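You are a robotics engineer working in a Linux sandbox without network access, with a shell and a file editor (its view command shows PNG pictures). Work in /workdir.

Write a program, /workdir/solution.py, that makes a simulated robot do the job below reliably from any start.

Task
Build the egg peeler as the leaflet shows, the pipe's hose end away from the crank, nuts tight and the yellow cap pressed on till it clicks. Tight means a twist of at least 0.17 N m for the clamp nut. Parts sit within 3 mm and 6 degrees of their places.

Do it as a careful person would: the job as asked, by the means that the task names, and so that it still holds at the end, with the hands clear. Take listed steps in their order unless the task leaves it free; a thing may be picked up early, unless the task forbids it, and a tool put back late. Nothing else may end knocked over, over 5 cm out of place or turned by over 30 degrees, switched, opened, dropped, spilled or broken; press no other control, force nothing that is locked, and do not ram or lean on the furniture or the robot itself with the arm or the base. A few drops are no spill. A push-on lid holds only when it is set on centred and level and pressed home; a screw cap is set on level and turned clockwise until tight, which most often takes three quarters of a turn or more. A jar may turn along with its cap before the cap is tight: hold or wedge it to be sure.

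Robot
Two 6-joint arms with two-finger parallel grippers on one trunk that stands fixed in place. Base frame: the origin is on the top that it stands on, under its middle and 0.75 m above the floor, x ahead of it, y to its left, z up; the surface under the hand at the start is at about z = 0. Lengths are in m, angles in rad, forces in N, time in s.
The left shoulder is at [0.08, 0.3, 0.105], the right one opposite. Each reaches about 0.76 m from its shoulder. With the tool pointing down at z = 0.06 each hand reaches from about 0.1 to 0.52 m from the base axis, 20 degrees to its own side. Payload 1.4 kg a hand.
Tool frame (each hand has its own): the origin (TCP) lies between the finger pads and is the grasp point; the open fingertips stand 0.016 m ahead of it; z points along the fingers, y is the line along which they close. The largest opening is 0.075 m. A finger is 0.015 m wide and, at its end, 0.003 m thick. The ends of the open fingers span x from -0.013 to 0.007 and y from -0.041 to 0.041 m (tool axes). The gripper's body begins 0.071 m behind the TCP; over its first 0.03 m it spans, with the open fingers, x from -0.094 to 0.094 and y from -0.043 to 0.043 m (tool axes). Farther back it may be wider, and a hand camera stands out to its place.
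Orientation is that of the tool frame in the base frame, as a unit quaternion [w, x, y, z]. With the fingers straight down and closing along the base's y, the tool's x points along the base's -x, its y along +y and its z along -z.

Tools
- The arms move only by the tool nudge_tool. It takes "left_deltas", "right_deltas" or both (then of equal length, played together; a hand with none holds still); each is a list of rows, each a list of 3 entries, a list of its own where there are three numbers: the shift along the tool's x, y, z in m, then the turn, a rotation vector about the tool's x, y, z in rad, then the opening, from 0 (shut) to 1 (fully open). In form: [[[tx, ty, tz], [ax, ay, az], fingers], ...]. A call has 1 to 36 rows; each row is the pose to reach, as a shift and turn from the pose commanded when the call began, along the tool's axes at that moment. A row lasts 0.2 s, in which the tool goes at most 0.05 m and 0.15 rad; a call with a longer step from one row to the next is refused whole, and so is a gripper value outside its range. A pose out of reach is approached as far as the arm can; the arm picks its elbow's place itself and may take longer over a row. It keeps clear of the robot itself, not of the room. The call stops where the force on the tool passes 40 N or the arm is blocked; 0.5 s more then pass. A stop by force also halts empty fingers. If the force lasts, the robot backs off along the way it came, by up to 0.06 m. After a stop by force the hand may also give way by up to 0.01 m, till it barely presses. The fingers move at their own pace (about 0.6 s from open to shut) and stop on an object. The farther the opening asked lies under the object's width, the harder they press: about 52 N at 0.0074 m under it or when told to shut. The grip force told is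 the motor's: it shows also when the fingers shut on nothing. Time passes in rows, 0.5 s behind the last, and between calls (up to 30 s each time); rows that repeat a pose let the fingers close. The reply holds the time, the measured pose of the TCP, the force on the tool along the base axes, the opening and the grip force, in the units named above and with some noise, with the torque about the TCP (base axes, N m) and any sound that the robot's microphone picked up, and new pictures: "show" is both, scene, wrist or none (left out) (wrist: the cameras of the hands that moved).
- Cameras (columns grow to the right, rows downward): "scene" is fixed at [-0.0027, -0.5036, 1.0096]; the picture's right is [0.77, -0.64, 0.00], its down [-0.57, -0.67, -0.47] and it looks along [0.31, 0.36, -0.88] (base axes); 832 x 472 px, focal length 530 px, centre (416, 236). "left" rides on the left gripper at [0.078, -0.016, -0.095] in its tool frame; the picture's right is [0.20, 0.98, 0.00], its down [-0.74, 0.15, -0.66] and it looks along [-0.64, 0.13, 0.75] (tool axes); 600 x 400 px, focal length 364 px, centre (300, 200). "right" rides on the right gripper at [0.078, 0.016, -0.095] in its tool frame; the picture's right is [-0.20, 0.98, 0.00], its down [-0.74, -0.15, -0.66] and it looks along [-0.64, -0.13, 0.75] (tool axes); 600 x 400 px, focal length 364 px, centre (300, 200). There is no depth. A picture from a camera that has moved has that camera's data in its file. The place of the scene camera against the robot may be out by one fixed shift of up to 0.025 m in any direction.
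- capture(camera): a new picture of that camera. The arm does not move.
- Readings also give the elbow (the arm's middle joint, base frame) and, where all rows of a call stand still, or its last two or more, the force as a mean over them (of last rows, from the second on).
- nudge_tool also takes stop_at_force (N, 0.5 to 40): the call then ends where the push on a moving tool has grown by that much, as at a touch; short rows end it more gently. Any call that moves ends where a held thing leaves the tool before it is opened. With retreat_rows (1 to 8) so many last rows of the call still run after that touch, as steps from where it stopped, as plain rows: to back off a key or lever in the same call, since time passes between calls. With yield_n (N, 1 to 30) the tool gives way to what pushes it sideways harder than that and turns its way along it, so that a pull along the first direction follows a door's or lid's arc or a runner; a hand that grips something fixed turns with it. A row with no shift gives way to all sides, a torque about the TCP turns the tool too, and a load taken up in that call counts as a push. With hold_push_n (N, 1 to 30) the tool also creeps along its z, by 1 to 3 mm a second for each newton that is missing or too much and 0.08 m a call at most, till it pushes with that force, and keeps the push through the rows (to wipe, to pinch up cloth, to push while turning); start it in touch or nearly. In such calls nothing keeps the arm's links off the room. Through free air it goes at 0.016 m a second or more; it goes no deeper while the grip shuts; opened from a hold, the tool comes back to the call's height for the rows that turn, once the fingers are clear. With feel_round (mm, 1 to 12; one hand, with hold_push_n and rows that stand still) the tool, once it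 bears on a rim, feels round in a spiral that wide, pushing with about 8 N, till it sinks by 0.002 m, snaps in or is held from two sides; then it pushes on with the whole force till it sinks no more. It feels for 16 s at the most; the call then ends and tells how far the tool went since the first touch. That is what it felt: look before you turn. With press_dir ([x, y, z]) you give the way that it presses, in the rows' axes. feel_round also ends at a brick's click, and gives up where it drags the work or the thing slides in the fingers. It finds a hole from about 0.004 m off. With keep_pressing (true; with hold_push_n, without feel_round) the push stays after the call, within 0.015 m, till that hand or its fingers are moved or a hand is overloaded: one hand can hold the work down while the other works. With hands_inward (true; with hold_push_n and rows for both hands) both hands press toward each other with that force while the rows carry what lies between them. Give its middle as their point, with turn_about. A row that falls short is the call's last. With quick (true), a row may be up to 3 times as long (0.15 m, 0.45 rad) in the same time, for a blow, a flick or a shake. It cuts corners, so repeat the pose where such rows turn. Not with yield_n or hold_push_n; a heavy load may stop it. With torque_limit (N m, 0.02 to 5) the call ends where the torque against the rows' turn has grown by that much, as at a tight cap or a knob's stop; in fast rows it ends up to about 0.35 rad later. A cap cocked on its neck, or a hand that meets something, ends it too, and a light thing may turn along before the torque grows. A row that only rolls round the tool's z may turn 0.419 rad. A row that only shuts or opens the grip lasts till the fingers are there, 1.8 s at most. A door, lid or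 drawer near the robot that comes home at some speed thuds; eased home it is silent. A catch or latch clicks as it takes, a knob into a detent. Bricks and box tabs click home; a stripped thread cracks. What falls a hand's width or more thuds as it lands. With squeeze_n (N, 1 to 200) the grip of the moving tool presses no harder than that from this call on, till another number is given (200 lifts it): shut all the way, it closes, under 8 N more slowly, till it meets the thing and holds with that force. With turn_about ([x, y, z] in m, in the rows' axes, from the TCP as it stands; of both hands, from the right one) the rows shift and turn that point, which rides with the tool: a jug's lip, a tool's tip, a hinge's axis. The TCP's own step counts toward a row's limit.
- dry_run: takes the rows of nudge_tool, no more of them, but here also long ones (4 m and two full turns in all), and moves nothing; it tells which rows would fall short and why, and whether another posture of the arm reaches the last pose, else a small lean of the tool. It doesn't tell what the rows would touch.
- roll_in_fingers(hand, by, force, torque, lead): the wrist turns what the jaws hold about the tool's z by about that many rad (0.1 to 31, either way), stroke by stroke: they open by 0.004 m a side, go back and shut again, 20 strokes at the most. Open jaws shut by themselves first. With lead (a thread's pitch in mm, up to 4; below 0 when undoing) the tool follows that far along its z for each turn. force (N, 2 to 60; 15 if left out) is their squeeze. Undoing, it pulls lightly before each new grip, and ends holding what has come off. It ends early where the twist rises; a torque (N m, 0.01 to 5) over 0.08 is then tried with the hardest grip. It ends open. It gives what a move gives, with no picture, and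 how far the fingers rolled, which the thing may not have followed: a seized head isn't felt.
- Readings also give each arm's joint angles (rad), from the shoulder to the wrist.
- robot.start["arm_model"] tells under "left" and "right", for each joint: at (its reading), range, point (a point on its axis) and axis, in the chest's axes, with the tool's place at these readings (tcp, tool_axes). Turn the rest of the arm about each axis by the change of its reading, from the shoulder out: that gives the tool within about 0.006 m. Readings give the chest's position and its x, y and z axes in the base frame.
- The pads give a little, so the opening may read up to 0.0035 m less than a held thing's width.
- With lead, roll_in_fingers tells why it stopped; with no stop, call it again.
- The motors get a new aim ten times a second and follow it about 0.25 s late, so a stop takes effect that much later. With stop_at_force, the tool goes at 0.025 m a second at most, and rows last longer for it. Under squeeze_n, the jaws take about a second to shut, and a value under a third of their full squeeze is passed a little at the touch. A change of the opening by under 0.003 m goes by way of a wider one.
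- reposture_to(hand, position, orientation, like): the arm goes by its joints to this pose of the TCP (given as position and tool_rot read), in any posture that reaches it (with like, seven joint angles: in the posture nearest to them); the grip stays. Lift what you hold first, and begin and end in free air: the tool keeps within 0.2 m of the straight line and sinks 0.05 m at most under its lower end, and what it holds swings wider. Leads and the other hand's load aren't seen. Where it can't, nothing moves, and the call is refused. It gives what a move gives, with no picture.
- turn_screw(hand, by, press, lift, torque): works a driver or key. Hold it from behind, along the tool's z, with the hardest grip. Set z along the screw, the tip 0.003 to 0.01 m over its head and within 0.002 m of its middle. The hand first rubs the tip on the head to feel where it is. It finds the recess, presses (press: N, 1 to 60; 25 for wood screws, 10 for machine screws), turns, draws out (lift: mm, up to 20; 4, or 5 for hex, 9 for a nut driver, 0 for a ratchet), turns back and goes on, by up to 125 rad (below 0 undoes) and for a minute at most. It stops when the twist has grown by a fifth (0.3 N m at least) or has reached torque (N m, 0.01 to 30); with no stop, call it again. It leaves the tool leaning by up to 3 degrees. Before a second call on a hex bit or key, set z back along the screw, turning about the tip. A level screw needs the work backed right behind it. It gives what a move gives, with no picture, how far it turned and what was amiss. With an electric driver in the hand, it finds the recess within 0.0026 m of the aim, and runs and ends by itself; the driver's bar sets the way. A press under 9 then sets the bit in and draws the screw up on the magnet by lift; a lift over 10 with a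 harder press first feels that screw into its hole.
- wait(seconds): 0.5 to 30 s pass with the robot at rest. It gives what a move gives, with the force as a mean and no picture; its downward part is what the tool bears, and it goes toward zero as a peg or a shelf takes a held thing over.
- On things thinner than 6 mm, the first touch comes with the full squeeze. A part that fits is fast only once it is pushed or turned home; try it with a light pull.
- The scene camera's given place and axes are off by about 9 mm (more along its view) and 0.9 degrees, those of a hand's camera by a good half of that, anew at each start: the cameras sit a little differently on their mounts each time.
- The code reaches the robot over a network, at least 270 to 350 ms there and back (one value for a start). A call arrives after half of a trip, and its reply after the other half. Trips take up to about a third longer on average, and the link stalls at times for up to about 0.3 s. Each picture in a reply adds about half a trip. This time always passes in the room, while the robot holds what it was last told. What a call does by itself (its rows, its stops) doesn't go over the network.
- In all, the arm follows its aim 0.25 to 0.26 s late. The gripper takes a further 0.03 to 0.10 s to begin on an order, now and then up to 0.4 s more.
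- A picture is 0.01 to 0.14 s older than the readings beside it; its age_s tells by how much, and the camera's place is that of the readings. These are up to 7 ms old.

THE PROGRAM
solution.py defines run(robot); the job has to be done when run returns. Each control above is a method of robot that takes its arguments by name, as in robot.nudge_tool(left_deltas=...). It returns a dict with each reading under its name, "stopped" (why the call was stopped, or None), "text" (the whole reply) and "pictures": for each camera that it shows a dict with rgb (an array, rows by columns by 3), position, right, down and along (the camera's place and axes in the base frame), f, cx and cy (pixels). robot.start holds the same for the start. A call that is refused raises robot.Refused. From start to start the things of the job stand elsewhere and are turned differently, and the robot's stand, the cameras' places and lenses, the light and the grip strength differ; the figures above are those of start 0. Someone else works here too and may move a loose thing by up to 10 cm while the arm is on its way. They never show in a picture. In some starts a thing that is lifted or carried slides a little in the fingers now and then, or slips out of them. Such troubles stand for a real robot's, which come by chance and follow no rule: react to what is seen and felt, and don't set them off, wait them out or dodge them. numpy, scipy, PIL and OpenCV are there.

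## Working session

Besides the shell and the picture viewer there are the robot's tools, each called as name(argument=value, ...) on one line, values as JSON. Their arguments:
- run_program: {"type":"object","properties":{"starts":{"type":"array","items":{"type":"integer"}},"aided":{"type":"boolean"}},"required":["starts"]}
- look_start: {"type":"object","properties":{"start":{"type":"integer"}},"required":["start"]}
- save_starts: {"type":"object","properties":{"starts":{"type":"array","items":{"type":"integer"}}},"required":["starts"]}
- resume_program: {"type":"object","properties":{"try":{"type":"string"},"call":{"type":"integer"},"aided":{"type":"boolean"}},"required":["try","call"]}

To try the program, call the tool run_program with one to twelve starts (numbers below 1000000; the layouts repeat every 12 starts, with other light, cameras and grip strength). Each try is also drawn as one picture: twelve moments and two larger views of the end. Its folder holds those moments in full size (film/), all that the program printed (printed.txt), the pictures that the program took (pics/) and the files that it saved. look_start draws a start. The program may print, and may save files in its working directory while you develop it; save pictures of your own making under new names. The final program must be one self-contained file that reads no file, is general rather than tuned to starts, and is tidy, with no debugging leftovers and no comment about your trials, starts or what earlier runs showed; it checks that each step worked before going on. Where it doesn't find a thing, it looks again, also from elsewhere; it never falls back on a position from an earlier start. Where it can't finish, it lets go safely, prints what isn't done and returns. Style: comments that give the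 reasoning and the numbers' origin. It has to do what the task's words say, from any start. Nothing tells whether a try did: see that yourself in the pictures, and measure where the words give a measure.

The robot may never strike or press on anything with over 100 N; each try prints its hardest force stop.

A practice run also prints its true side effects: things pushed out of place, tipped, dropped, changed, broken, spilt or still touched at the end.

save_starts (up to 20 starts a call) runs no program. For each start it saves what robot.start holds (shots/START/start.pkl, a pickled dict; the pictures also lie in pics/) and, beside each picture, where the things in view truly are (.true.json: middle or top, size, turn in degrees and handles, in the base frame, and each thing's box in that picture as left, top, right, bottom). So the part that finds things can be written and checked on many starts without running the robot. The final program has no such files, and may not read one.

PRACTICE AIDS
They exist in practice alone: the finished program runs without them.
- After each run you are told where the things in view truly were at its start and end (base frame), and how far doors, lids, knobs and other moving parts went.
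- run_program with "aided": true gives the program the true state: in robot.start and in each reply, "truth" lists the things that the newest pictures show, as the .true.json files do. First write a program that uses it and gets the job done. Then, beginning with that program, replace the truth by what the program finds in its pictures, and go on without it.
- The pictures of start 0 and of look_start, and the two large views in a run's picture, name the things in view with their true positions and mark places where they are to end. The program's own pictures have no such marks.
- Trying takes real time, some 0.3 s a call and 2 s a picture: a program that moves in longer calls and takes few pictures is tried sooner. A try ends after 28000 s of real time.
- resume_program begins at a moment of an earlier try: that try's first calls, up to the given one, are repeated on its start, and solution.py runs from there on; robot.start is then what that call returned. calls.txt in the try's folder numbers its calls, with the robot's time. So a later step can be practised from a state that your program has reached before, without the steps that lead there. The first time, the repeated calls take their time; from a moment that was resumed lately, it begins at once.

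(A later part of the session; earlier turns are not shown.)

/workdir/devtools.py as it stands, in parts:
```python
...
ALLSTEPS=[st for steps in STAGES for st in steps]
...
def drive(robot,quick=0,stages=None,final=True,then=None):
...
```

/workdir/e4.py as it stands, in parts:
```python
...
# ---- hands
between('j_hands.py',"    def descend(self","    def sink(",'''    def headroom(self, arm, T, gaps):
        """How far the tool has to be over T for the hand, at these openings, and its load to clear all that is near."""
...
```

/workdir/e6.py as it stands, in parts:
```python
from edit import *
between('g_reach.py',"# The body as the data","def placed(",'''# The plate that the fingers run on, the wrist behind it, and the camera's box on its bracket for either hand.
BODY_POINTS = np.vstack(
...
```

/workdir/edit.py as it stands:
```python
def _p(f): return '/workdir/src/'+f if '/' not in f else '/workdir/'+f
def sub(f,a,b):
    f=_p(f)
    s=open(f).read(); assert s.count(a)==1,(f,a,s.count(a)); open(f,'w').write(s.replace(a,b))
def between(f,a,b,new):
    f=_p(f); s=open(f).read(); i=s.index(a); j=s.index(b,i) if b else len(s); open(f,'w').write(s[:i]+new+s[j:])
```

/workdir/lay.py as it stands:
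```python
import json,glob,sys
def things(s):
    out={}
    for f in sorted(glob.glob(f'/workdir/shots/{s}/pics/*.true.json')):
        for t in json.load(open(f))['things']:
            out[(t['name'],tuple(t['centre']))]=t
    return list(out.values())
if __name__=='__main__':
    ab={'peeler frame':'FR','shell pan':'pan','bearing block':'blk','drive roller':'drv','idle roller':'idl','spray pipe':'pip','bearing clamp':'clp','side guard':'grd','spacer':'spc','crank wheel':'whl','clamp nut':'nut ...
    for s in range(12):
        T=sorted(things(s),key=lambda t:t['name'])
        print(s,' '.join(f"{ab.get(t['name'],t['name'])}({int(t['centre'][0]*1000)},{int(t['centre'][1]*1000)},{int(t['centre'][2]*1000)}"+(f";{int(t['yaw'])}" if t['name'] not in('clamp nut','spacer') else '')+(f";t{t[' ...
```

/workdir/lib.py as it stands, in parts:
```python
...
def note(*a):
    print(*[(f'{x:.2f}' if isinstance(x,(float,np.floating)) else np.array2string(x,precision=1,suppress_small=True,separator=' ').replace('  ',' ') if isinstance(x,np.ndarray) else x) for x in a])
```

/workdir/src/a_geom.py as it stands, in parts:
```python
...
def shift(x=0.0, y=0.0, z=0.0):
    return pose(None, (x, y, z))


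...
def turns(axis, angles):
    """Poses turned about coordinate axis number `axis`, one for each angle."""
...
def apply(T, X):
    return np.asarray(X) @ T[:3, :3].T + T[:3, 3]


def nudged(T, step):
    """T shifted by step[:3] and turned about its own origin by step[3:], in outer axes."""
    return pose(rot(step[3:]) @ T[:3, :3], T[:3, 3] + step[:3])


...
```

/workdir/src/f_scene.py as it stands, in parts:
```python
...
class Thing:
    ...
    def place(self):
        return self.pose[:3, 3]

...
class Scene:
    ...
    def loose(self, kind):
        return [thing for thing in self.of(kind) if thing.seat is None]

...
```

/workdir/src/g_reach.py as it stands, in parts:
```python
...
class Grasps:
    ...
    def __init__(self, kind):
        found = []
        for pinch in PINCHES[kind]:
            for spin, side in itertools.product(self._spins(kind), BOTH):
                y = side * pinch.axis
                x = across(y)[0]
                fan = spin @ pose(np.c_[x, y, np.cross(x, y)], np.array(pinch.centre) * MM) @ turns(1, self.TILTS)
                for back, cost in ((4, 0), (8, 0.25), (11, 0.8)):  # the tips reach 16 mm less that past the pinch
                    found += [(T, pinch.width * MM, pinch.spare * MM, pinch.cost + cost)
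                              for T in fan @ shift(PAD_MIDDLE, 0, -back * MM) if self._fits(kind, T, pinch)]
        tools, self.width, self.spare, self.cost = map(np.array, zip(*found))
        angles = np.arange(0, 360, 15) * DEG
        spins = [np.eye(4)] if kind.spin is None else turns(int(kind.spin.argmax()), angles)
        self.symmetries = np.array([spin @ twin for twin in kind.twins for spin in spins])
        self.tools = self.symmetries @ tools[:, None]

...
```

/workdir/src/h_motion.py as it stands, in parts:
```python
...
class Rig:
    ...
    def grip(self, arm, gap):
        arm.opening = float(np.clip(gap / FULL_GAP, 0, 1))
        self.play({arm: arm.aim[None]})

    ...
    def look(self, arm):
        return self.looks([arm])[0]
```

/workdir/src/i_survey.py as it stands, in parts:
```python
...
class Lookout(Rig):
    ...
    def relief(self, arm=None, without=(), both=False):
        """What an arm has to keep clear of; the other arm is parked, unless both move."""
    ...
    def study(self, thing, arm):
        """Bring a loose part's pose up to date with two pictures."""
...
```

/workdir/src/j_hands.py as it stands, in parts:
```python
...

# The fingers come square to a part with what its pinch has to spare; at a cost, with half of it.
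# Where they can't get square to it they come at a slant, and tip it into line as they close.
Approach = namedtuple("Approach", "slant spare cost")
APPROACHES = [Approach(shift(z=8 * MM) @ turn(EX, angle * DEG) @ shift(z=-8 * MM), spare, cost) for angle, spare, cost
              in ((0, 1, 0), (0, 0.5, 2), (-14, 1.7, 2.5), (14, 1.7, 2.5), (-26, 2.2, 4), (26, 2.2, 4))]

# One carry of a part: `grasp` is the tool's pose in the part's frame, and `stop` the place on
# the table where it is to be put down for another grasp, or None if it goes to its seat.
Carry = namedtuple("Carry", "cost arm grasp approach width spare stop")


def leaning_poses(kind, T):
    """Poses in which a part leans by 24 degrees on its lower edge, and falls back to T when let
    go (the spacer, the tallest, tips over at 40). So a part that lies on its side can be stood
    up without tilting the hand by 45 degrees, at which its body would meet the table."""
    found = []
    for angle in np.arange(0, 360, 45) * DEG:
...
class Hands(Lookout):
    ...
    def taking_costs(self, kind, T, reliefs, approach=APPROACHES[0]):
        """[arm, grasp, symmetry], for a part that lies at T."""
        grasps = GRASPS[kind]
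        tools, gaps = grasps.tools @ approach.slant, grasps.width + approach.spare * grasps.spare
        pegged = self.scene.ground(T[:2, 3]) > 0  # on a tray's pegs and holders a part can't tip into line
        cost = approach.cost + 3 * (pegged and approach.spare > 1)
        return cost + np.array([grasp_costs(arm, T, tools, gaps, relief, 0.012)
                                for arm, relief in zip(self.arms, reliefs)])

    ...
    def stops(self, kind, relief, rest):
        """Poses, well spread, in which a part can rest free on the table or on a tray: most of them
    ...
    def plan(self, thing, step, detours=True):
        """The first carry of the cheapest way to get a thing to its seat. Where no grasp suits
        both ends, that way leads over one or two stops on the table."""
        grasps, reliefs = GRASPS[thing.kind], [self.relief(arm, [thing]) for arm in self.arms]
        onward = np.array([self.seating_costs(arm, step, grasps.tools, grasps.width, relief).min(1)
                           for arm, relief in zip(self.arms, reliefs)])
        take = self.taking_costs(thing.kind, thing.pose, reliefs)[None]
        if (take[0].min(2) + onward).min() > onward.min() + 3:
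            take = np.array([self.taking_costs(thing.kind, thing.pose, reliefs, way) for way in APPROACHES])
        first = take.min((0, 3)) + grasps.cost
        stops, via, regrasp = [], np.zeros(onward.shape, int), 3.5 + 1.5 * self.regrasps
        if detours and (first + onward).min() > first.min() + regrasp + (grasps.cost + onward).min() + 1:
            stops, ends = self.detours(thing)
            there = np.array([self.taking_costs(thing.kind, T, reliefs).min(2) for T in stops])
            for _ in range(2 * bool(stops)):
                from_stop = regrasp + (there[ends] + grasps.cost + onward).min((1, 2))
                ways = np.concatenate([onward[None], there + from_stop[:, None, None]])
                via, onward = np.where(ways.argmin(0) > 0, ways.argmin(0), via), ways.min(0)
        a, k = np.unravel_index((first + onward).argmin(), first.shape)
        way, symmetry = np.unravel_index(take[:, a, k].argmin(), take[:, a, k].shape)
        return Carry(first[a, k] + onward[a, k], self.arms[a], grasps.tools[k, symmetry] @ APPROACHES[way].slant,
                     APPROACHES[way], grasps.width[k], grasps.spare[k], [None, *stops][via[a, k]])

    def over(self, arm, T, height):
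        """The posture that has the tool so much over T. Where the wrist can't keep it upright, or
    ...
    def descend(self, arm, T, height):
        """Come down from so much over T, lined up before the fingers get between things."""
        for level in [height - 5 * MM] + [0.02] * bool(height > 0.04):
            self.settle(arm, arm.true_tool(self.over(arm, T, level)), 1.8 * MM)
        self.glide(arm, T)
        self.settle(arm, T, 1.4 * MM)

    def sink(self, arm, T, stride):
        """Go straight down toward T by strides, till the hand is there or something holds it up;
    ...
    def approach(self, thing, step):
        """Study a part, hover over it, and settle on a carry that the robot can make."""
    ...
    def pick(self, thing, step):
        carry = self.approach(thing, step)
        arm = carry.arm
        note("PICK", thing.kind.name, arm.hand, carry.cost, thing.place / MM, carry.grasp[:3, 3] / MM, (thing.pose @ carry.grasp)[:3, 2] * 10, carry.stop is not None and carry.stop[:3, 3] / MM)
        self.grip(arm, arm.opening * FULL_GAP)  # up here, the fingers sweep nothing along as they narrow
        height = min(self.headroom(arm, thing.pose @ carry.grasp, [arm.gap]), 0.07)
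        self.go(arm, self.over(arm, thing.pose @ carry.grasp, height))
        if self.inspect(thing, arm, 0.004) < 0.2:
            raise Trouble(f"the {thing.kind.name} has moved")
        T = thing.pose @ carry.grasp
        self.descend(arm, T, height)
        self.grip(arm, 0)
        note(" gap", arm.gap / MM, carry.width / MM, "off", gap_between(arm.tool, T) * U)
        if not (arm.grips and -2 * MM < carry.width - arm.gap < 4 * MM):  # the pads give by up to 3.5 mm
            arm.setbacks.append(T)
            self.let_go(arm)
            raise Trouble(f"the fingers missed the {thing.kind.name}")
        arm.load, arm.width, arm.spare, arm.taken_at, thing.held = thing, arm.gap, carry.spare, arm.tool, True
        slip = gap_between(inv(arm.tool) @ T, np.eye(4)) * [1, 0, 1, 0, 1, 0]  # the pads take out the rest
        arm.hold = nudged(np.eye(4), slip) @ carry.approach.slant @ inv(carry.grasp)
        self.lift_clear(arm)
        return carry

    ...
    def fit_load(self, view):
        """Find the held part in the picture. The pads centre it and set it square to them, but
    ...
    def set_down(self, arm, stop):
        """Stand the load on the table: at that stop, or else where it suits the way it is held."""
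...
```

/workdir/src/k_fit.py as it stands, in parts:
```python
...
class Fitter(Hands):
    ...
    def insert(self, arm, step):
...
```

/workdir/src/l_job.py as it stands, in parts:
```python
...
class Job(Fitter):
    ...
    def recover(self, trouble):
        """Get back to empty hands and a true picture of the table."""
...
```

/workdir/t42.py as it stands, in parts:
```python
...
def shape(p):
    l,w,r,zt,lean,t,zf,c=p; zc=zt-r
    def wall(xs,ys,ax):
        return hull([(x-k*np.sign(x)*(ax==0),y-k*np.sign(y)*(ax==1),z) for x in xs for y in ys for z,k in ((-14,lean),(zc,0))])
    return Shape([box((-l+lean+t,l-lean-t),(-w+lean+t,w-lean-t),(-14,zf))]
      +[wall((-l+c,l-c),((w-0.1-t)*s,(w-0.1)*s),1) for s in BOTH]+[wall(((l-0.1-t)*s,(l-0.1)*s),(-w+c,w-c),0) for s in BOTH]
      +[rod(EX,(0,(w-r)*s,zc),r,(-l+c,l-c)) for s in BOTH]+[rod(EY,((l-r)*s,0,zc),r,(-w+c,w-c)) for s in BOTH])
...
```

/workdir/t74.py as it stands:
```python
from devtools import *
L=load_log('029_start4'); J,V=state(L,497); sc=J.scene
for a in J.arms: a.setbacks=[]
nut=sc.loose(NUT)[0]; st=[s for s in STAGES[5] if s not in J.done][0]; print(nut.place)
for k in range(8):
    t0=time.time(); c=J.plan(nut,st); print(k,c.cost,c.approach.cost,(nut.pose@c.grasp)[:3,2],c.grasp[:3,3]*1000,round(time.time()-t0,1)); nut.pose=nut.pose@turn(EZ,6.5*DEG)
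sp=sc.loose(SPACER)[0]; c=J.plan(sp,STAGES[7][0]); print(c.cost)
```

```bash
cd /workdir; cp -r src src_old8; cat > e7.py <<'E'
from edit import *
between('j_hands.py','# The fingers come square to a part','# One carry of a part','''# The fingers come square to a part with what its pinch has to spare; at a cost, with half of it.
# Where they can't get square to it they come at a slant, and tip it into line as they close.
Approach = namedtuple("Approach", "slant spare cost")
APPROACHES = [Approach(slant * DEG, spare, cost) for slant, spare, cost
              in ((0, 1, 0), (0, 0.5, 2), (-14, 1.5, 2.5), (14, 1.5, 2.5), (-26, 1.8, 4), (26, 1.8, 4))]


def slanted(approach, width):
    """The tool's pose as it comes, against its pose on a part of that width, which tips on its lower edge."""
    edge = np.multiply.outer(width, np.sign(approach.slant) * EY / 2) + 8 * MM * EZ
    T = turns(0, np.full(np.shape(width), approach.slant))
    T[..., :3, 3] = edge - edge @ rot(EX * approach.slant).T
    return T


''')
sub('j_hands.py','''        tools, gaps = grasps.tools @ approach.slant, grasps.width + approach.spare * grasps.spare
        pegged = self.scene.ground(T[:2, 3]) > 0  # on a tray's pegs and holders a part can't tip into line
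        cost = approach.cost + 3 * (pegged and approach.spare > 1)
''','''        tools, gaps = grasps.tools @ slanted(approach, grasps.width[:, None]), grasps.width + approach.spare * grasps.spare
        ground = self.scene.ground(T[:2, 3])
        T = shift(z=max(ground - apply(T, kind.shape.corners)[:, 2].min(), 0)) @ T  # pictures may put it too low
        cost = approach.cost + 3 * bool(ground and approach.slant)  # on a tray's pegs and holders it can't tip
''')
sub('j_hands.py','''        return Carry(first[a, k] + onward[a, k], self.arms[a], grasps.tools[k, symmetry] @ APPROACHES[way].slant,
                     APPROACHES[way], grasps.width[k], grasps.spare[k], [None, *stops][via[a, k]])''','''        grasp = grasps.tools[k, symmetry] @ slanted(APPROACHES[way], grasps.width[k])
        return Carry(first[a, k] + onward[a, k], self.arms[a], grasp, APPROACHES[way],
                     grasps.width[k], grasps.spare[k], [None, *stops][via[a, k]])''')
sub('j_hands.py','nudged(np.eye(4), slip) @ carry.approach.slant @ inv(carry.grasp)','nudged(np.eye(4), slip) @ slanted(carry.approach, carry.width) @ inv(carry.grasp)')
sub('g_reach.py','''                for back, cost in ((4, 0), (8, 0.25), (11, 0.8)):  # the tips reach 16 mm less that past the pinch
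''','''                # The tips reach 16 mm less than `back` past the pinch; a nut is too low for much of that.
                for back, cost in ((4, 0), (8, 0.25), (11, 0.8)) + ((12.5, 2.5),) * (kind is NUT):
''')
E
python e7.py; grep -n "slant" src/*.py | cut -c1-150; python t74.py
```

```text
src/i_survey.py:20:    """How well, from 0 to 1, cameras [..., 4, 4] show things at points, by distance and slant."""
src/j_hands.py:31:# Where they can't get square to it they come at a slant, and tip it into line as they close.
src/j_hands.py:32:Approach = namedtuple("Approach", "slant spare cost")
src/j_hands.py:33:APPROACHES = [Approach(slant * DEG, spare, cost) for slant, spare, cost
src/j_hands.py:37:def slanted(approach, width):
src/j_hands.py:39:    edge = np.multiply.outer(width, np.sign(approach.slant) * EY / 2) + 8 * MM * EZ
src/j_hands.py:40:    T = turns(0, np.full(np.shape(width), approach.slant))
src/j_hands.py:41:    T[..., :3, 3] = edge - edge @ rot(EX * approach.slant).T
src/j_hands.py:70:        tools, gaps = grasps.tools @ slanted(approach, grasps.width[:, None]), grasps.width + approach.spare * grasps.spare
src/j_hands.py:73:        cost = approach.cost + 3 * bool(ground and approach.slant)  # on a tray's pegs and holders it can't tip
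src/j_hands.py:136:        grasp = grasps.tools[k, symmetry] @ slanted(APPROACHES[way], grasps.width[k])
src/j_hands.py:233:        arm.hold = nudged(np.eye(4), slip) @ slanted(carry.approach, carry.width) @ inv(carry.grasp)
src/j_hands.py:279:        if best.score > 0.3:  # one end seen at a slant tells less than the study did, unless the part has slid
src/k_fit.py:128:    def aslant(self, arm, step, signs, ends):
src/k_fit.py:138:        it goes in aslant, one end after the other, and is pushed against their walls to find them."""
src/k_fit.py:141:        tools = np.array([[self.aslant(arm, step, signs, SLOTTING[0][0])[0] for signs in choices]])
src/k_fit.py:147:        self.glide(arm, shift(z=3 * MM) @ self.aslant(arm, step, signs, SLOTTING[0][0])[0])
src/k_fit.py:148:        self.line_up(arm, known, lambda: self.aslant(arm, step, signs, SLOTTING[0][0] + bias)[0])
src/k_fit.py:150:            T, places = self.aslant(arm, step, signs, ends + bias)
[ 0.66 -0.24  0.01]
0 12.618798564106685 2.5 [ 0.39  0.41 -0.82] [-3.69 -4.99 14.01] 0.4
1 13.419521438049735 2.5 [ 0.35  0.44 -0.83] [-3.69 -4.99 14.01] 0.4
2 13.027019097923827 2.5 [ 0.41  0.39 -0.82] [-4.86 -3.87 14.01] 0.4
3 12.333381507948577 2.5 [ 0.36  0.43 -0.83] [-4.86 -3.87 14.01] 0.4
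4 15.932975738682071 2.5 [ 0.42  0.38 -0.82] [-5.69 -2.48 14.01] 0.4
5 12.109170003844774 2.5 [ 0.38  0.42 -0.83] [-5.69 -2.48 14.01] 0.4
6 inf 0 [0.78 0.63 0.03] [-4.  0.  2.] 0.4
7 12.51640384957021 2.5 [ 0.39  0.41 -0.82] [-6.14 -0.92 14.01] 0.4
1.5008881644018879
```

```bash
cd /workdir; (python mock.py q 0 1 2 3 4 5 > o1.txt 2>&1 &); python mock.py q 6 7 8 9 10 11 > o2.txt 2>&1; sleep 15; cat o1.txt o2.txt; cat > solution.py <<'E'
import sys; sys.path.insert(0,'/workdir')
from devtools import *
def far(J):
    for kind in (NUT,CAP,SPACER):
        for th in list(J.scene.loose(kind)):
            if th.place[0]<0.57: continue
            st=[s for s in ALLSTEPS if s.kind is kind][0]
            for k in range(3):
                try:
                    c=J.pick(th,st); J.go(c.arm,J.over(c.arm,c.arm.tool,0.03)); J.fit_load(J.look(c.arm))
                    J.set_down(c.arm,J.stops(kind,J.relief(None,[th]),kind.rests[0])[0]); J.study(th,c.arm); break
                except Trouble as e: lib.note('TROUBLE',e); J.recover(e)
def run(robot): drive(robot,quick=3.0,stages=[],final=False,then=far)
E
```

```text
== 0 lack ['spindle cap']
panL0 bloL0 bloL3 rolL0 rolL6 claR1 claR3 nutR2 tr135.0 nutR3 tl135.0 nutL3 tr82.5 nutL6 tl105.0 guaR1 guaR3 spaR0 wheR3 capL1 pipL0 | t 1336 calls 617 cpu 57
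== 1 lack []
panL4> panL0 bloL1 bloL2 rolL0 rolL7 claR0 claR5 nutL2 tl135.0 nutR2 tr135.0 nutR2 tr135.0 nutL3 tl135.0 guaR0 spaR0 wheR0 capR1 pipL0 | t 1374 calls 639 cpu 49
== 2 lack []
panL0 bloL0 bloL1 rolL0 rolL5 claL0 claR0 nutL2 tl135.0 nutR2 tl135.0 nutR2 tl135.0 nutL4 tl135.0 guaR1 spaR0 wheR1 capR1 pipL3 | t 1347 calls 616 cpu 49
== 3 lack ['spindle cap']
panL4> panR0 bloR0 bloR1 rolL4 rolL5 claR0 claR1 nutR2 tr135.0 nutR2 tr135.0 nutR3 tr67.5 nutR6 tr60.0 guaR1 guaR3 spaR4 wheR2 capL3 pipL6> pipR2 | t 1427 calls 660 cpu 64
== 4 lack ['clamp nut', 'spindle cap']
panL1 bloL1 bloL4 rolL0 rolL5 claR0 claL2 nutR2 tr135.0 nutL2 tr135.0 nutL2 tl82.5 nutR3 tr67.5 guaR0 guaR1 spaR1 wheR4> wheL0 capL1 pipL1 | t 1405 calls 643 cpu 46
== 5 lack ['spindle cap']
panL3 bloL0 bloL1 rolL0 rolL7 claR0 claR2 nutR2 tr135.0 nutR2 tr135.0 nutL2 tl135.0 nutL2 tl135.0 guaR0 spaR2 wheR0 capR1 pipL2 | t 1329 calls 614 cpu 42
== 6 lack ['clamp nut', 'spindle cap']
panR4 bloR1 bloL1 rolL1 rolL4 claR0 claR1 nutR1 tr135.0 nutR2 tr135.0 nutR2 tr135.0 nutR2 tl135.0 guaR0 spaR0 wheR1 capR1 pipL1 | t 1340 calls 619 cpu 46
== 7 lack ['spindle cap']
panL0 bloL0 bloL1 rolL0 rolL5 claL0 nutL2 tl135.0 nutL2 tl112.5 nutL3 tl67.5 nutR3 tl135.0 guaR1 guaL3 spaL0 wheR4> wheL0 capL1 pipL0 | t 1364 calls 634 cpu 50
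== 8 lack ['spindle cap']
panL0 bloL1 bloL2 rolL0 rolL4 claL1 claR2 nutL2 tl135.0 nutL2 tl135.0 nutR3 tl135.0 nutR3 tl135.0 guaL1 guaR1 spaL0 wheR1 capL1 pipL2 | t 1307 calls 610 cpu 51
== 9 lack ['clamp nut', 'spindle cap']
panL0 bloL1 bloL3 rolL0 rolL5 claR1 claL5 nutR2 tl135.0 nutL2 tl135.0 nutL2 tl135.0 nutR2 tl135.0 guaR0 spaL0 wheR0 capR1 pipL2 | t 1336 calls 621 cpu 50
== 10 lack []
panL0 bloR0 bloL0 rolL0 rolL7 claL0 claR0 nutR2 tr135.0 nutR2 tr135.0 nutR2 tl135.0 nutR3 tl135.0 guaR0 spaR1 wheR1 capR4 pipL5 | t 1329 calls 616 cpu 48
== 11 lack ['spindle cap']
panL0 bloL0 bloL2 rolL0 rolL5 claL0 claL2 nutL2 tl120.0 nutL2 tl105.0 nutR3 tl135.0 nutR8> nutL2 tr90.0 guaR2 guaL4 spaL0 wheR1 capL1 pipL0 | t 1409 calls 642 cpu 54
```

run_program(starts=[4,16,10,28], aided=true)

```text
start 4: the program ran to its end; ended at 341 s after 104 calls; force stops 0; side effects: none; picture: runs/031_start4/film.png
truly, at the start (base frame, m): peeler frame middle [0.384, 0.002, 0.053], turned 107.0 degrees; shell pan middle [0.19, 0.279, 0.019], turned 111.0 degrees; bearing block middle [0.345, 0.471, 0.013], turned 87.0 degrees; bearing block middle [0.318, 0.248, 0.021], turned 0.0 degrees; drive roller middle [0.369, 0.308, 0.026], turned -90.0 degrees; idle roller middle [0.424, 0.319, 0.026], turned -90.0 degrees; spray pipe middle [0.481, 0.313, 0.028], turned -90.0 degrees; bearing clamp middle [0.185, -0.292, 0.032], turned 3.0 degrees; side guard middle [0.435, -0.27, 0.031], turned -90.0 degrees; bearing clamp middle [0.111, -0.471, 0.032], turned 164.0 degrees; side guard middle [0.49, -0.27, 0.031], turned -90.0 degrees; spacer middle [0.599, -0.247, 0.013], turned 178.0 degrees; crank wheel middle [0.409, -0.442, 0.028], turned 166.0 degrees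; clamp nut middle [0.325, -0.23, 0.015], turned 145.0 degrees; clamp nut middle [0.245, 0.039, 0.007], turned -159.0 degrees; clamp nut middle [0.216, -0.496, 0.007], turned 178.0 degrees
truly, at the end (base frame, m): peeler frame middle [0.384, 0.002, 0.053], turned 107.0 degrees; shell pan middle [0.19, 0.279, 0.019], turned 111.0 degrees; bearing block middle [0.345, 0.471, 0.013], turned 87.0 degrees; bearing block middle [0.318, 0.248, 0.021], turned 0.0 degrees; drive roller middle [0.369, 0.308, 0.026], turned -90.0 degrees; idle roller middle [0.424, 0.319, 0.026], turned -90.0 degrees; spray pipe middle [0.481, 0.313, 0.028], turned -90.0 degrees; bearing clamp middle [0.185, -0.292, 0.032], turned 3.0 degrees; side guard middle [0.435, -0.27, 0.031], turned -90.0 degrees; bearing clamp middle [0.111, -0.471, 0.032], turned 164.0 degrees; side guard middle [0.49, -0.27, 0.031], turned -90.0 degrees; spacer middle [0.199, -0.038, 0.013], turned -94.0 degrees; crank wheel middle [0.409, -0.442, 0.028], turned 166.0 degrees; clamp nut middle [0.325, -0.23, 0.015], turned 145.0 degrees; clamp nut middle [0.245, 0.039, 0.007], turned -159.0 degrees; clamp nut middle [0.198, 0.041, 0.007], turned 120.0 degrees
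done 0 calls 102 t 340.4 real 309 |

start 16: the program ran to its end; ended at 338 s after 105 calls; force stops 0; side effects: none; picture: runs/031_start16/film.png
truly, at the start (base frame, m): peeler frame middle [0.384, 0.002, 0.053], turned 107.0 degrees; shell pan middle [0.19, 0.279, 0.019], turned 111.0 degrees; bearing block middle [0.345, 0.471, 0.013], turned 87.0 degrees; bearing block middle [0.318, 0.248, 0.021], turned 0.0 degrees; drive roller middle [0.369, 0.308, 0.026], turned -90.0 degrees; idle roller middle [0.424, 0.319, 0.026], turned -90.0 degrees; spray pipe middle [0.481, 0.313, 0.028], turned -90.0 degrees; bearing clamp middle [0.185, -0.292, 0.032], turned 3.0 degrees; side guard middle [0.435, -0.27, 0.031], turned -90.0 degrees; bearing clamp middle [0.111, -0.471, 0.032], turned 164.0 degrees; side guard middle [0.49, -0.27, 0.031], turned -90.0 degrees; spacer middle [0.599, -0.247, 0.013], turned 178.0 degrees; crank wheel middle [0.409, -0.442, 0.028], turned 166.0 degrees; clamp nut middle [0.325, -0.23, 0.015], turned 145.0 degrees; clamp nut middle [0.245, 0.039, 0.007], turned -159.0 degrees; clamp nut middle [0.216, -0.496, 0.007], turned 178.0 degrees
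truly, at the end (base frame, m): peeler frame middle [0.384, 0.002, 0.053], turned 107.0 degrees; shell pan middle [0.19, 0.279, 0.019], turned 111.0 degrees; bearing block middle [0.345, 0.471, 0.013], turned 87.0 degrees; bearing block middle [0.318, 0.248, 0.021], turned 0.0 degrees; drive roller middle [0.369, 0.308, 0.026], turned -90.0 degrees; idle roller middle [0.424, 0.319, 0.026], turned -90.0 degrees; spray pipe middle [0.481, 0.313, 0.028], turned -90.0 degrees; bearing clamp middle [0.185, -0.292, 0.032], turned 3.0 degrees; side guard middle [0.435, -0.27, 0.031], turned -90.0 degrees; bearing clamp middle [0.111, -0.471, 0.032], turned 164.0 degrees; side guard middle [0.49, -0.27, 0.031], turned -90.0 degrees; crank wheel middle [0.409, -0.442, 0.028], turned 166.0 degrees; clamp nut middle [0.245, 0.039, 0.007], turned -159.0 degrees; clamp nut middle [0.216, -0.496, 0.007], turned 178.0 degrees; clamp nut middle [0.198, 0.041, 0.007], turned 119.0 degrees; folded yellow t-shirt middle [0.242, -0.73, 0.031], turned -89.0 degrees
done 0 calls 103 t 337.5 real 288 |

start 10: the program ran to its end; ended at 229 s after 61 calls; force stops 0; side effects: none; picture: runs/031_start10/film.png
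truly, at the start (base frame, m): peeler frame middle [0.307, -0.017, 0.053], turned -93.0 degrees; shell pan middle [0.234, 0.449, 0.021], turned -76.0 degrees; bearing block middle [0.319, 0.43, 0.021], turned -166.0 degrees; drive roller middle [0.369, 0.308, 0.026], turned -90.0 degrees; idle roller middle [0.424, 0.319, 0.026], turned -90.0 degrees; spray pipe middle [0.5, -0.025, 0.01], turned 86.0 degrees; bearing clamp middle [0.188, -0.063, 0.032], turned -7.0 degrees; side guard middle [0.435, -0.27, 0.031], turned -90.0 degrees; bearing clamp middle [0.291, -0.278, 0.04], turned 179.0 degrees; side guard middle [0.49, -0.27, 0.031], turned -90.0 degrees; crank wheel middle [0.406, -0.467, 0.025], turned -12.0 degrees; clamp nut middle [0.189, -0.382, 0.007], turned 176.0 degrees; clamp nut middle [0.322, -0.437, 0.015], turned 176.0 degrees; clamp nut middle [0.118, -0.172, 0.007], turned 99.0 degrees; clamp nut middle [0.186, -0.453, 0.007], turned 24.0 degrees; spindle cap middle [0.596, -0.249, 0.008], turned 112.0 degrees
truly, at the end (base frame, m): peeler frame middle [0.307, -0.017, 0.053], turned -93.0 degrees; shell pan middle [0.234, 0.449, 0.021], turned -76.0 degrees; bearing block middle [0.319, 0.43, 0.021], turned -166.0 degrees; bearing block middle [0.438, -0.028, 0.013], turned 10.0 degrees; drive roller middle [0.369, 0.308, 0.026], turned -90.0 degrees; idle roller middle [0.424, 0.319, 0.026], turned -90.0 degrees; spray pipe middle [0.5, -0.025, 0.01], turned 86.0 degrees; bearing clamp middle [0.188, -0.063, 0.032], turned -7.0 degrees; side guard middle [0.435, -0.27, 0.031], turned -90.0 degrees; bearing clamp middle [0.291, -0.278, 0.04], turned 179.0 degrees; side guard middle [0.49, -0.27, 0.031], turned -90.0 degrees; spacer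 middle [0.128, -0.246, 0.013], turned -12.0 degrees; crank wheel middle [0.406, -0.467, 0.025], turned -12.0 degrees; clamp nut middle [0.189, -0.382, 0.007], turned 176.0 degrees; clamp nut middle [0.322, -0.437, 0.015], turned 176.0 degrees; clamp nut middle [0.186, -0.453, 0.007], turned 24.0 degrees
done 0 calls 60 t 228.8 real 209 |

start 28: the program ran to its end; ended at 374 s after 112 calls; force stops 0; side effects: none; picture: runs/031_start28/film.png
truly, at the start (base frame, m): peeler frame middle [0.384, 0.002, 0.053], turned 107.0 degrees; shell pan middle [0.19, 0.279, 0.019], turned 111.0 degrees; bearing block middle [0.345, 0.471, 0.013], turned 87.0 degrees; bearing block middle [0.318, 0.248, 0.021], turned 0.0 degrees; drive roller middle [0.369, 0.308, 0.026], turned -90.0 degrees; idle roller middle [0.424, 0.319, 0.026], turned -90.0 degrees; spray pipe middle [0.481, 0.313, 0.028], turned -90.0 degrees; bearing clamp middle [0.185, -0.292, 0.032], turned 3.0 degrees; side guard middle [0.435, -0.27, 0.031], turned -90.0 degrees; bearing clamp middle [0.111, -0.471, 0.032], turned 164.0 degrees; side guard middle [0.49, -0.27, 0.031], turned -90.0 degrees; spacer middle [0.599, -0.247, 0.013], turned 178.0 degrees; crank wheel middle [0.409, -0.442, 0.028], turned 166.0 degrees; clamp nut middle [0.325, -0.23, 0.015], turned 145.0 degrees; clamp nut middle [0.245, 0.039, 0.007], turned -159.0 degrees; clamp nut middle [0.216, -0.496, 0.007], turned 178.0 degrees
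truly, at the end (base frame, m): peeler frame middle [0.384, 0.002, 0.053], turned 107.0 degrees; shell pan middle [0.19, 0.279, 0.019], turned 111.0 degrees; bearing block middle [0.345, 0.471, 0.013], turned 87.0 degrees; bearing block middle [0.318, 0.248, 0.021], turned 0.0 degrees; drive roller middle [0.369, 0.308, 0.026], turned -90.0 degrees; idle roller middle [0.424, 0.319, 0.026], turned -90.0 degrees; spray pipe middle [0.481, 0.313, 0.028], turned -90.0 degrees; bearing clamp middle [0.185, -0.292, 0.032], turned 3.0 degrees; side guard middle [0.435, -0.27, 0.031], turned -90.0 degrees; bearing clamp middle [0.111, -0.471, 0.032], turned 164.0 degrees; side guard middle [0.49, -0.27, 0.031], turned -90.0 degrees; spacer middle [0.198, 0.04, 0.013], turned 177.0 degrees; crank wheel middle [0.409, -0.442, 0.028], turned 166.0 degrees; clamp nut middle [0.325, -0.23, 0.015], turned 145.0 degrees; clamp nut middle [0.245, 0.039, 0.007], turned -159.0 degrees; clamp nut middle [0.216, -0.496, 0.007], turned 178.0 degrees
done 0 calls 110 t 373.8 real 308 | 52:the fingers missed the clamp nut | 58:no hand can take the clamp nut | 75:no hand can take the clamp nut
```

```bash
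cd /workdir; for s in 4 16 28 10; do echo == $s; cut -c1-230 runs/031_start$s/notes.txt | grep -v SURV; grep SURV runs/031_start$s/notes.txt | cut -c1-900; done
```

```text
== 4
37 192  study clamp nut ['r', 'r'] 0.74 [-5.8 -2.5 3.8 -1.9 1.4 -0.0] [357, 349]
40 204  see clamp nut right 0.71 1.00 [4.7 -0.5 1.0 -0.0 -0.0 -0.0] [0.0 0.0 0.0]
40 204 PICK clamp nut right 6.12 [661.6 -247.5 11.5] [-3.5 -4.3 12.7] [3.6 4.1 -8.4] False
43 209  see clamp nut right 0.75 1.00 [0.3 0.4 0.5 -0.0 -0.0 -0.0] [0.0 0.0 0.0]
50 220  gap 21.20 22.80 off [2.2 -0.0 4.9 0.2 -1.1 -0.1]
53 226   load 0.42 0.66 [3.4 0.1 1.9 0.0 -0.2 0.0] [0.0 0.0 0.0]
55 235   load 0.65 0.66 [-0.5 0.1 0.9 0.0 -0.1 0.0] [0.0 0.0 0.0]
57 238   load 0.64 0.66 [-0.2 0.0 0.2 0.0 -0.3 0.0] [0.0 0.0 0.0]
60 243 SET clamp nut [200.0 40.0 7.0] [0.2 1.0 2.3 0.3 -0.2 -0.0] 
68 259   tray 0.47 [4.6 -1.6 0.0 0.0 0.0 -0.5]
68 259  study clamp nut ['r', 'r'] 0.74 [0.7 0.1 1.8 0.0 0.0 0.0] [341, 438]
72 272  study spacer ['r', 'r'] 0.63 [-0.7 -1.5 -0.3 0.8 2.0 0.0] [347, 294]
74 276  see spacer right 0.62 0.22 [1.8 -0.5 0.6 0.0 0.0 -0.0] [0.0 0.0 0.0]
74 276 PICK spacer right 1.52 [601.8 -249.4 13.3] [-3.3 -5.8 11.8] [3.2 5.6 -7.7] False
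78 282  see spacer right 0.44 1.00 [-0.4 -0.7 0.7 0.0 0.0 0.0] [0.0 0.0 0.0]
83 290  gap 19.90 22.00 off [-1.0 0.4 1.0 0.0 0.2 0.1]
86 295   load 0.62 0.68 [-0.4 0.0 -0.2 -0.0 -0.1 0.0] [0.0 0.0 0.0]
88 302   load 0.77 0.68 [-0.0 -0.1 0.1 -0.0 -0.2 0.0] [0.0 0.0 0.0]
90 311   load 0.70 0.68 [-0.1 -0.0 0.1 0.0 -0.1 -0.0] [0.0 0.0 0.0]
93 316 SET spacer [200.0 -40.0 13.0] [0.7 0.8 0.8 0.3 -0.2 -0.1] 
101 335   tray 0.47 [5.8 1.6 0.0 0.0 0.0 -0.6]
101 335  study spacer ['r', 'r'] 0.71 [2.0 1.5 0.4 0.0 0.0 0.0] [298, 305]
31 167 SURVEYED [('frame', 384, 1, 0.0), ('tray', 381, 310, np.float64(0.77)), ('tray', 381, -319, np.float64(0.65)), ('roller', 425, 322, np.float64(0.62)), ('pan', 190, 279, np.float64(0.59)), ('guard', 436, -269, np.float64(0.81)), ('guard', 491, -269, np.float64(0.71)), ('clamp', 112, -470, np.float64(0.61)), ('block', 319, 247, np.float64(0.63)), ('block', 345, 472, np.float64(0.6)), ('wheel', 409, -441, np.float64(0.7)), ('nut', 325, -229, np.float64(0.81)), ('nut', 245, 39, np.float64(0.79)), ('nut', 218, -495, np.float64(0.65)), ('cap', 207, -80, np.float64(0.86)), ('pipe', 482, 298, np.float64(0.56)), ('spacer', 600, -247, np.float64(0.61)), ('clamp', 185, -291, np.float64(0.56)), ('roller', 370, 322, np.float64(0.55)), ('leaflet', 551, 9, np.float64(0.75)), ('nut', 662, -244, np.float64(0.57))] lack []
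== 16
35 174  study clamp nut ['r', 'r'] 0.77 [-2.7 -2.3 2.5 0.1 0.2 -0.0] [356, 349]
37 184  see clamp nut right 0.72 1.00 [4.6 -0.9 1.3 -0.0 -0.0 -0.0] [0.0 0.0 0.0]
37 184 PICK clamp nut right 5.60 [661.7 -246.5 11.4] [-3.1 -2.8 10.1] [3.6 4.1 -8.4] False
40 188  see clamp nut right 0.75 1.00 [0.2 0.8 0.6 -0.0 -0.0 0.0] [0.0 0.0 0.0]
49 202  gap 21.20 22.80 off [1.7 -0.0 3.6 0.4 -0.4 0.1]
53 209   load 0.46 0.66 [3.8 0.3 2.8 0.0 0.1 0.0] [0.0 0.0 0.0]
56 226   load 0.68 0.65 [-0.9 0.1 1.5 0.0 -0.5 0.0] [0.0 0.0 0.0]
59 239   load 0.66 0.63 [-0.1 0.1 0.2 0.0 -0.1 0.0] [0.0 0.0 0.0]
62 244 SET clamp nut [200.0 40.0 7.0] [-0.0 1.8 2.7 0.3 0.1 0.1] 
70 260   tray 0.57 [1.1 -3.7 0.0 0.0 0.0 -0.5]
70 260  study clamp nut ['r', 'r'] 0.77 [-0.8 -0.2 1.9 0.0 0.0 0.0] [346, 378]
74 273  study spacer ['r', 'r'] 0.68 [0.9 -1.9 -1.7 -0.0 1.3 -0.0] [297, 347]
76 281  see spacer right 0.48 0.35 [1.1 -0.5 1.5 0.0 -0.0 0.0] [0.0 0.0 0.0]
76 281 PICK spacer right 1.52 [601.7 -248.3 13.2] [-3.3 -5.8 11.8] [3.2 5.6 -7.7] False
80 287  see spacer right 0.41 1.00 [-1.0 -0.4 0.3 0.0 0.0 0.0] [0.0 0.0 0.0]
84 294  gap 19.80 22.00 off [-0.1 -0.0 0.5 -0.2 -0.0 -0.2]
87 298   load 0.73 0.69 [0.5 0.0 0.3 -0.0 -0.1 0.0] [0.0 0.0 0.0]
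89 306   load 0.88 0.69 [0.1 -0.1 -0.0 -0.0 -0.1 0.0] [0.0 0.0 0.0]
91 309   load 0.90 0.68 [-0.2 -0.1 0.2 -0.0 -0.1 0.0] [0.0 0.0 0.0]
94 313 SET spacer [200.0 -40.0 13.0] [0.4 1.4 0.3 0.4 -0.2 0.0] 
102 332  study spacer ['r', 'r'] 0.74 [-0.6 0.3 1.0 0.0 0.0 0.0] [298, 308]
30 153 SURVEYED [('frame', 384, 2, 0.0), ('leaflet', 551, 9, np.float64(0.68)), ('tray', 380, 310, np.float64(0.78)), ('tray', 381, -318, np.float64(0.61)), ('roller', 370, 322, np.float64(0.6)), ('pipe', 482, 298, np.float64(0.61)), ('roller', 425, 322, np.float64(0.66)), ('guard', 435, -269, np.float64(0.81)), ('guard', 490, -269, np.float64(0.71)), ('clamp', 185, -290, np.float64(0.72)), ('block', 318, 248, np.float64(0.69)), ('block', 345, 471, np.float64(0.67)), ('spacer', 599, -245, np.float64(0.63)), ('nut', 244, 40, np.float64(0.83)), ('nut', 325, -229, np.float64(0.82)), ('nut', 217, -492, np.float64(0.62)), ('nut', 659, -243, np.float64(0.59)), ('cap', 206, -79, np.float64(0.87)), ('pan', 190, 279, np.float64(0.72)), ('wheel', 409, -440, np.float64(0.71)), ('clamp', 369, 420, np.float64(0.52))] lack []
== 28
38 179  study clamp nut ['r', 'r'] 0.73 [0.0 -3.2 -1.1 -0.2 -0.2 -0.0] [353, 417]
41 185  see clamp nut right 0.63 1.00 [1.2 0.4 1.3 0.0 0.0 -0.0] [0.0 0.0 0.0]
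41 185 PICK clamp nut right 14.61 [661.5 -245.4 7.3] [-4.7 -6.6 15.5] [4.4 4.5 -7.8] False
45 191  see clamp nut right 0.65 1.00 [-0.4 0.4 1.1 0.0 -0.0 0.0] [0.0 0.0 0.0]
49 198  gap 0.00 22.80 off [0.5 -0.0 0.6 0.0 -0.1 0.2]
52 203 TROUBLE the fingers missed the clamp nut
58 218  study clamp nut ['r', 'r'] 0.74 [12.6 33.0 -0.0 -0.0 0.0 0.0] [362, 350]
58 218 TROUBLE no hand can take the clamp nut
75 286  study clamp nut ['r', 'r'] 0.50 [-0.8 0.4 0.1 0.0 0.0 0.0] [374, 464]
75 286 TROUBLE no hand can take the clamp nut
80 305  study spacer ['r', 'r'] 0.65 [-0.9 -0.5 0.5 0.0 1.5 -0.0] [309, 356]
82 314  see spacer right 0.73 0.48 [2.2 -3.7 0.1 0.0 -0.0 0.0] [0.0 0.0 0.0]
82 314 PICK spacer right 1.27 [600.9 -249.9 14.0] [-2.1 -3.6 8.8] [3.2 5.6 -7.7] False
86 321  see spacer right 0.52 1.00 [0.1 0.2 -0.4 0.0 0.0 0.0] [0.0 0.0 0.0]
90 327  gap 20.10 22.00 off [-0.3 0.3 1.1 -0.1 -0.2 -0.1]
93 332   load 0.61 0.66 [0.0 -0.2 0.5 -0.0 -0.0 0.0] [0.0 0.0 0.0]
95 340   load 0.72 0.66 [-0.2 -0.2 0.5 0.0 -0.5 -0.0] [0.0 0.0 0.0]
97 343   load 0.81 0.65 [-0.3 -0.1 0.3 0.0 -0.2 -0.0] [0.0 0.0 0.0]
100 348 SET spacer [200.0 40.0 13.0] [0.9 0.8 0.3 0.3 -0.1 -0.1] 
109 366  study spacer ['r', 'r'] 0.66 [0.0 -1.3 1.4 0.0 0.0 0.0] [329, 412]
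31 155 SURVEYED [('frame', 384, 2, 0.0), ('leaflet', 551, 7, np.float64(0.66)), ('tray', 380, 310, np.float64(0.74)), ('tray', 381, -318, np.float64(0.59)), ('roller', 369, 322, np.float64(0.59)), ('pipe', 481, 299, np.float64(0.6)), ('roller', 425, 322, np.float64(0.64)), ('guard', 436, -268, np.float64(0.83)), ('guard', 490, -268, np.float64(0.73)), ('clamp', 185, -291, np.float64(0.75)), ('clamp', 112, -469, np.float64(0.72)), ('block', 318, 248, np.float64(0.66)), ('block', 345, 471, np.float64(0.6)), ('spacer', 599, -245, np.float64(0.56)), ('nut', 325, -229, np.float64(0.81)), ('nut', 244, 39, np.float64(0.81)), ('nut', 660, -242, np.float64(0.57)), ('cap', 206, -80, np.float64(0.88)), ('pan', 190, 279, np.float64(0.65)), ('wheel', 410, -441, np.float64(0.62)), ('nut', 217, -494, np.float64(0.7))] lack []
== 10
29 152  study spindle cap ['r', 'r'] 0.79 [1.6 -0.3 -3.1 0.1 1.3 0.0] [292, 363]
31 157  see spindle cap right 0.95 1.00 [-0.4 1.1 0.2 0.0 -0.0 0.0] [0.0 0.0 0.0]
31 157 PICK spindle cap right 4.48 [597.5 -248.0 7.5] [-2.2 -0.3 14.3] [2.4 1.7 -9.6] False
35 163  see spindle cap right 0.92 1.00 [-0.2 1.0 1.0 0.0 -0.0 -0.0] [0.0 0.0 0.0]
39 170  gap 19.20 19.80 off [-0.0 -0.1 -0.2 0.0 -0.2 -0.1]
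42 175   load 0.47 0.58 [1.2 -0.1 0.4 0.0 0.1 0.0] [0.0 0.0 0.0]
45 189   load 0.59 0.54 [-0.1 -0.0 0.3 0.0 0.0 0.0] [0.0 0.0 0.0]
47 192   load 0.61 0.54 [-0.1 -0.0 0.1 0.0 -0.0 0.0] [0.0 0.0 0.0]
50 197 SET spindle cap [200.0 40.0 8.0] [-0.2 -0.1 3.2 0.2 -0.0 -0.0] 
59 222  study spindle cap ['r', 'l'] 0.78 [0.9 2.5 -1.1 0.0 0.0 0.0] [319, 268]
24 129 SURVEYED [('frame', 306, -18, 0.0), ('leaflet', 553, 4, np.float64(0.58)), ('tray', 378, 308, np.float64(0.68)), ('tray', 381, -320, np.float64(0.64)), ('roller', 368, 321, np.float64(0.62)), ('pipe', 500, -9, np.float64(0.76)), ('roller', 424, 322, np.float64(0.6)), ('pan', 233, 446, np.float64(0.58)), ('guard', 436, -270, np.float64(0.79)), ('guard', 491, -270, np.float64(0.66)), ('clamp', 292, -279, np.float64(0.72)), ('clamp', 188, -64, np.float64(0.72)), ('block', 437, -28, np.float64(0.83)), ('block', 317, 428, np.float64(0.71)), ('wheel', 407, -465, np.float64(0.72)), ('spacer', 129, -246, np.float64(0.67)), ('nut', 118, -173, np.float64(0.79)), ('nut', 190, -383, np.float64(0.75)), ('nut', 188, -453, np.float64(0.73)), ('nut', 323, -437, np.float64(0.67)), ('cap', 596, -248, np.float64(0.62))] lack []
```

```bash
cd /workdir; cat > e8.py <<'E'
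from edit import *
sub('g_reach.py','''                # The tips reach 16 mm less than `back` past the pinch; a nut is too low for much of that.
                for back, cost in ((4, 0), (8, 0.25), (11, 0.8)) + ((12.5, 2.5),) * (kind is NUT):
''','''                for back, cost in ((4, 0), (8, 0.25), (11, 0.8)):  # the tips reach 16 mm less that past the pinch
''')
sub('j_hands.py','''        T = shift(z=max(ground - apply(T, kind.shape.corners)[:, 2].min(), 0)) @ T  # pictures may put it too low
''','''        lowest = apply(T, kind.shape.corners)[:, 2].min()
        if not ground and lowest < 6 * MM:  # it is on the table, whatever pictures say, and a slanted finger may be too
            T = shift(z=2 * MM * bool(approach.slant) - lowest) @ T
''')
sub('j_hands.py','''        self.descend(arm, T, height)
        self.grip(arm, 0)
''','''        self.descend(arm, T, height)
        if carry.approach.slant:  # the upper finger gets past a low part's edge only with the other one on the ground
            self.sink(arm, shift(z=-4 * MM) @ T, 4 * MM)
        self.grip(arm, 0)
''')
E
python e8.py; python t74.py; cat > solution.py <<'E'
import sys; sys.path.insert(0,'/workdir')
from devtools import *
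def run(robot): drive(robot,quick=3.0)
E
```

```text
[ 0.66 -0.24  0.01]
0 8.43417160581285 2.5 [ 0.39  0.41 -0.82] [-3.5  -4.27 12.71] 0.4
1 9.260517686754543 2.5 [ 0.35  0.44 -0.83] [-3.5  -4.27 12.71] 0.3
2 8.842191246819025 2.5 [ 0.41  0.39 -0.82] [-4.48 -3.22 12.71] 0.3
3 8.169941235705267 2.5 [ 0.36  0.43 -0.83] [-4.48 -3.22 12.71] 0.3
4 14.24791902015761 2.5 [ 0.42  0.38 -0.82] [-5.16 -1.95 12.71] 0.3
5 7.921116722968748 2.5 [ 0.38  0.42 -0.83] [-5.16 -1.95 12.71] 0.3
6 16.14664290252411 4 [ 0.39  0.51 -0.76] [-6.97 -2.75 14.15] 0.3
7 8.331822591442748 2.5 [ 0.39  0.41 -0.82] [-5.49 -0.54 12.71] 0.3
1.5008881644018879
```

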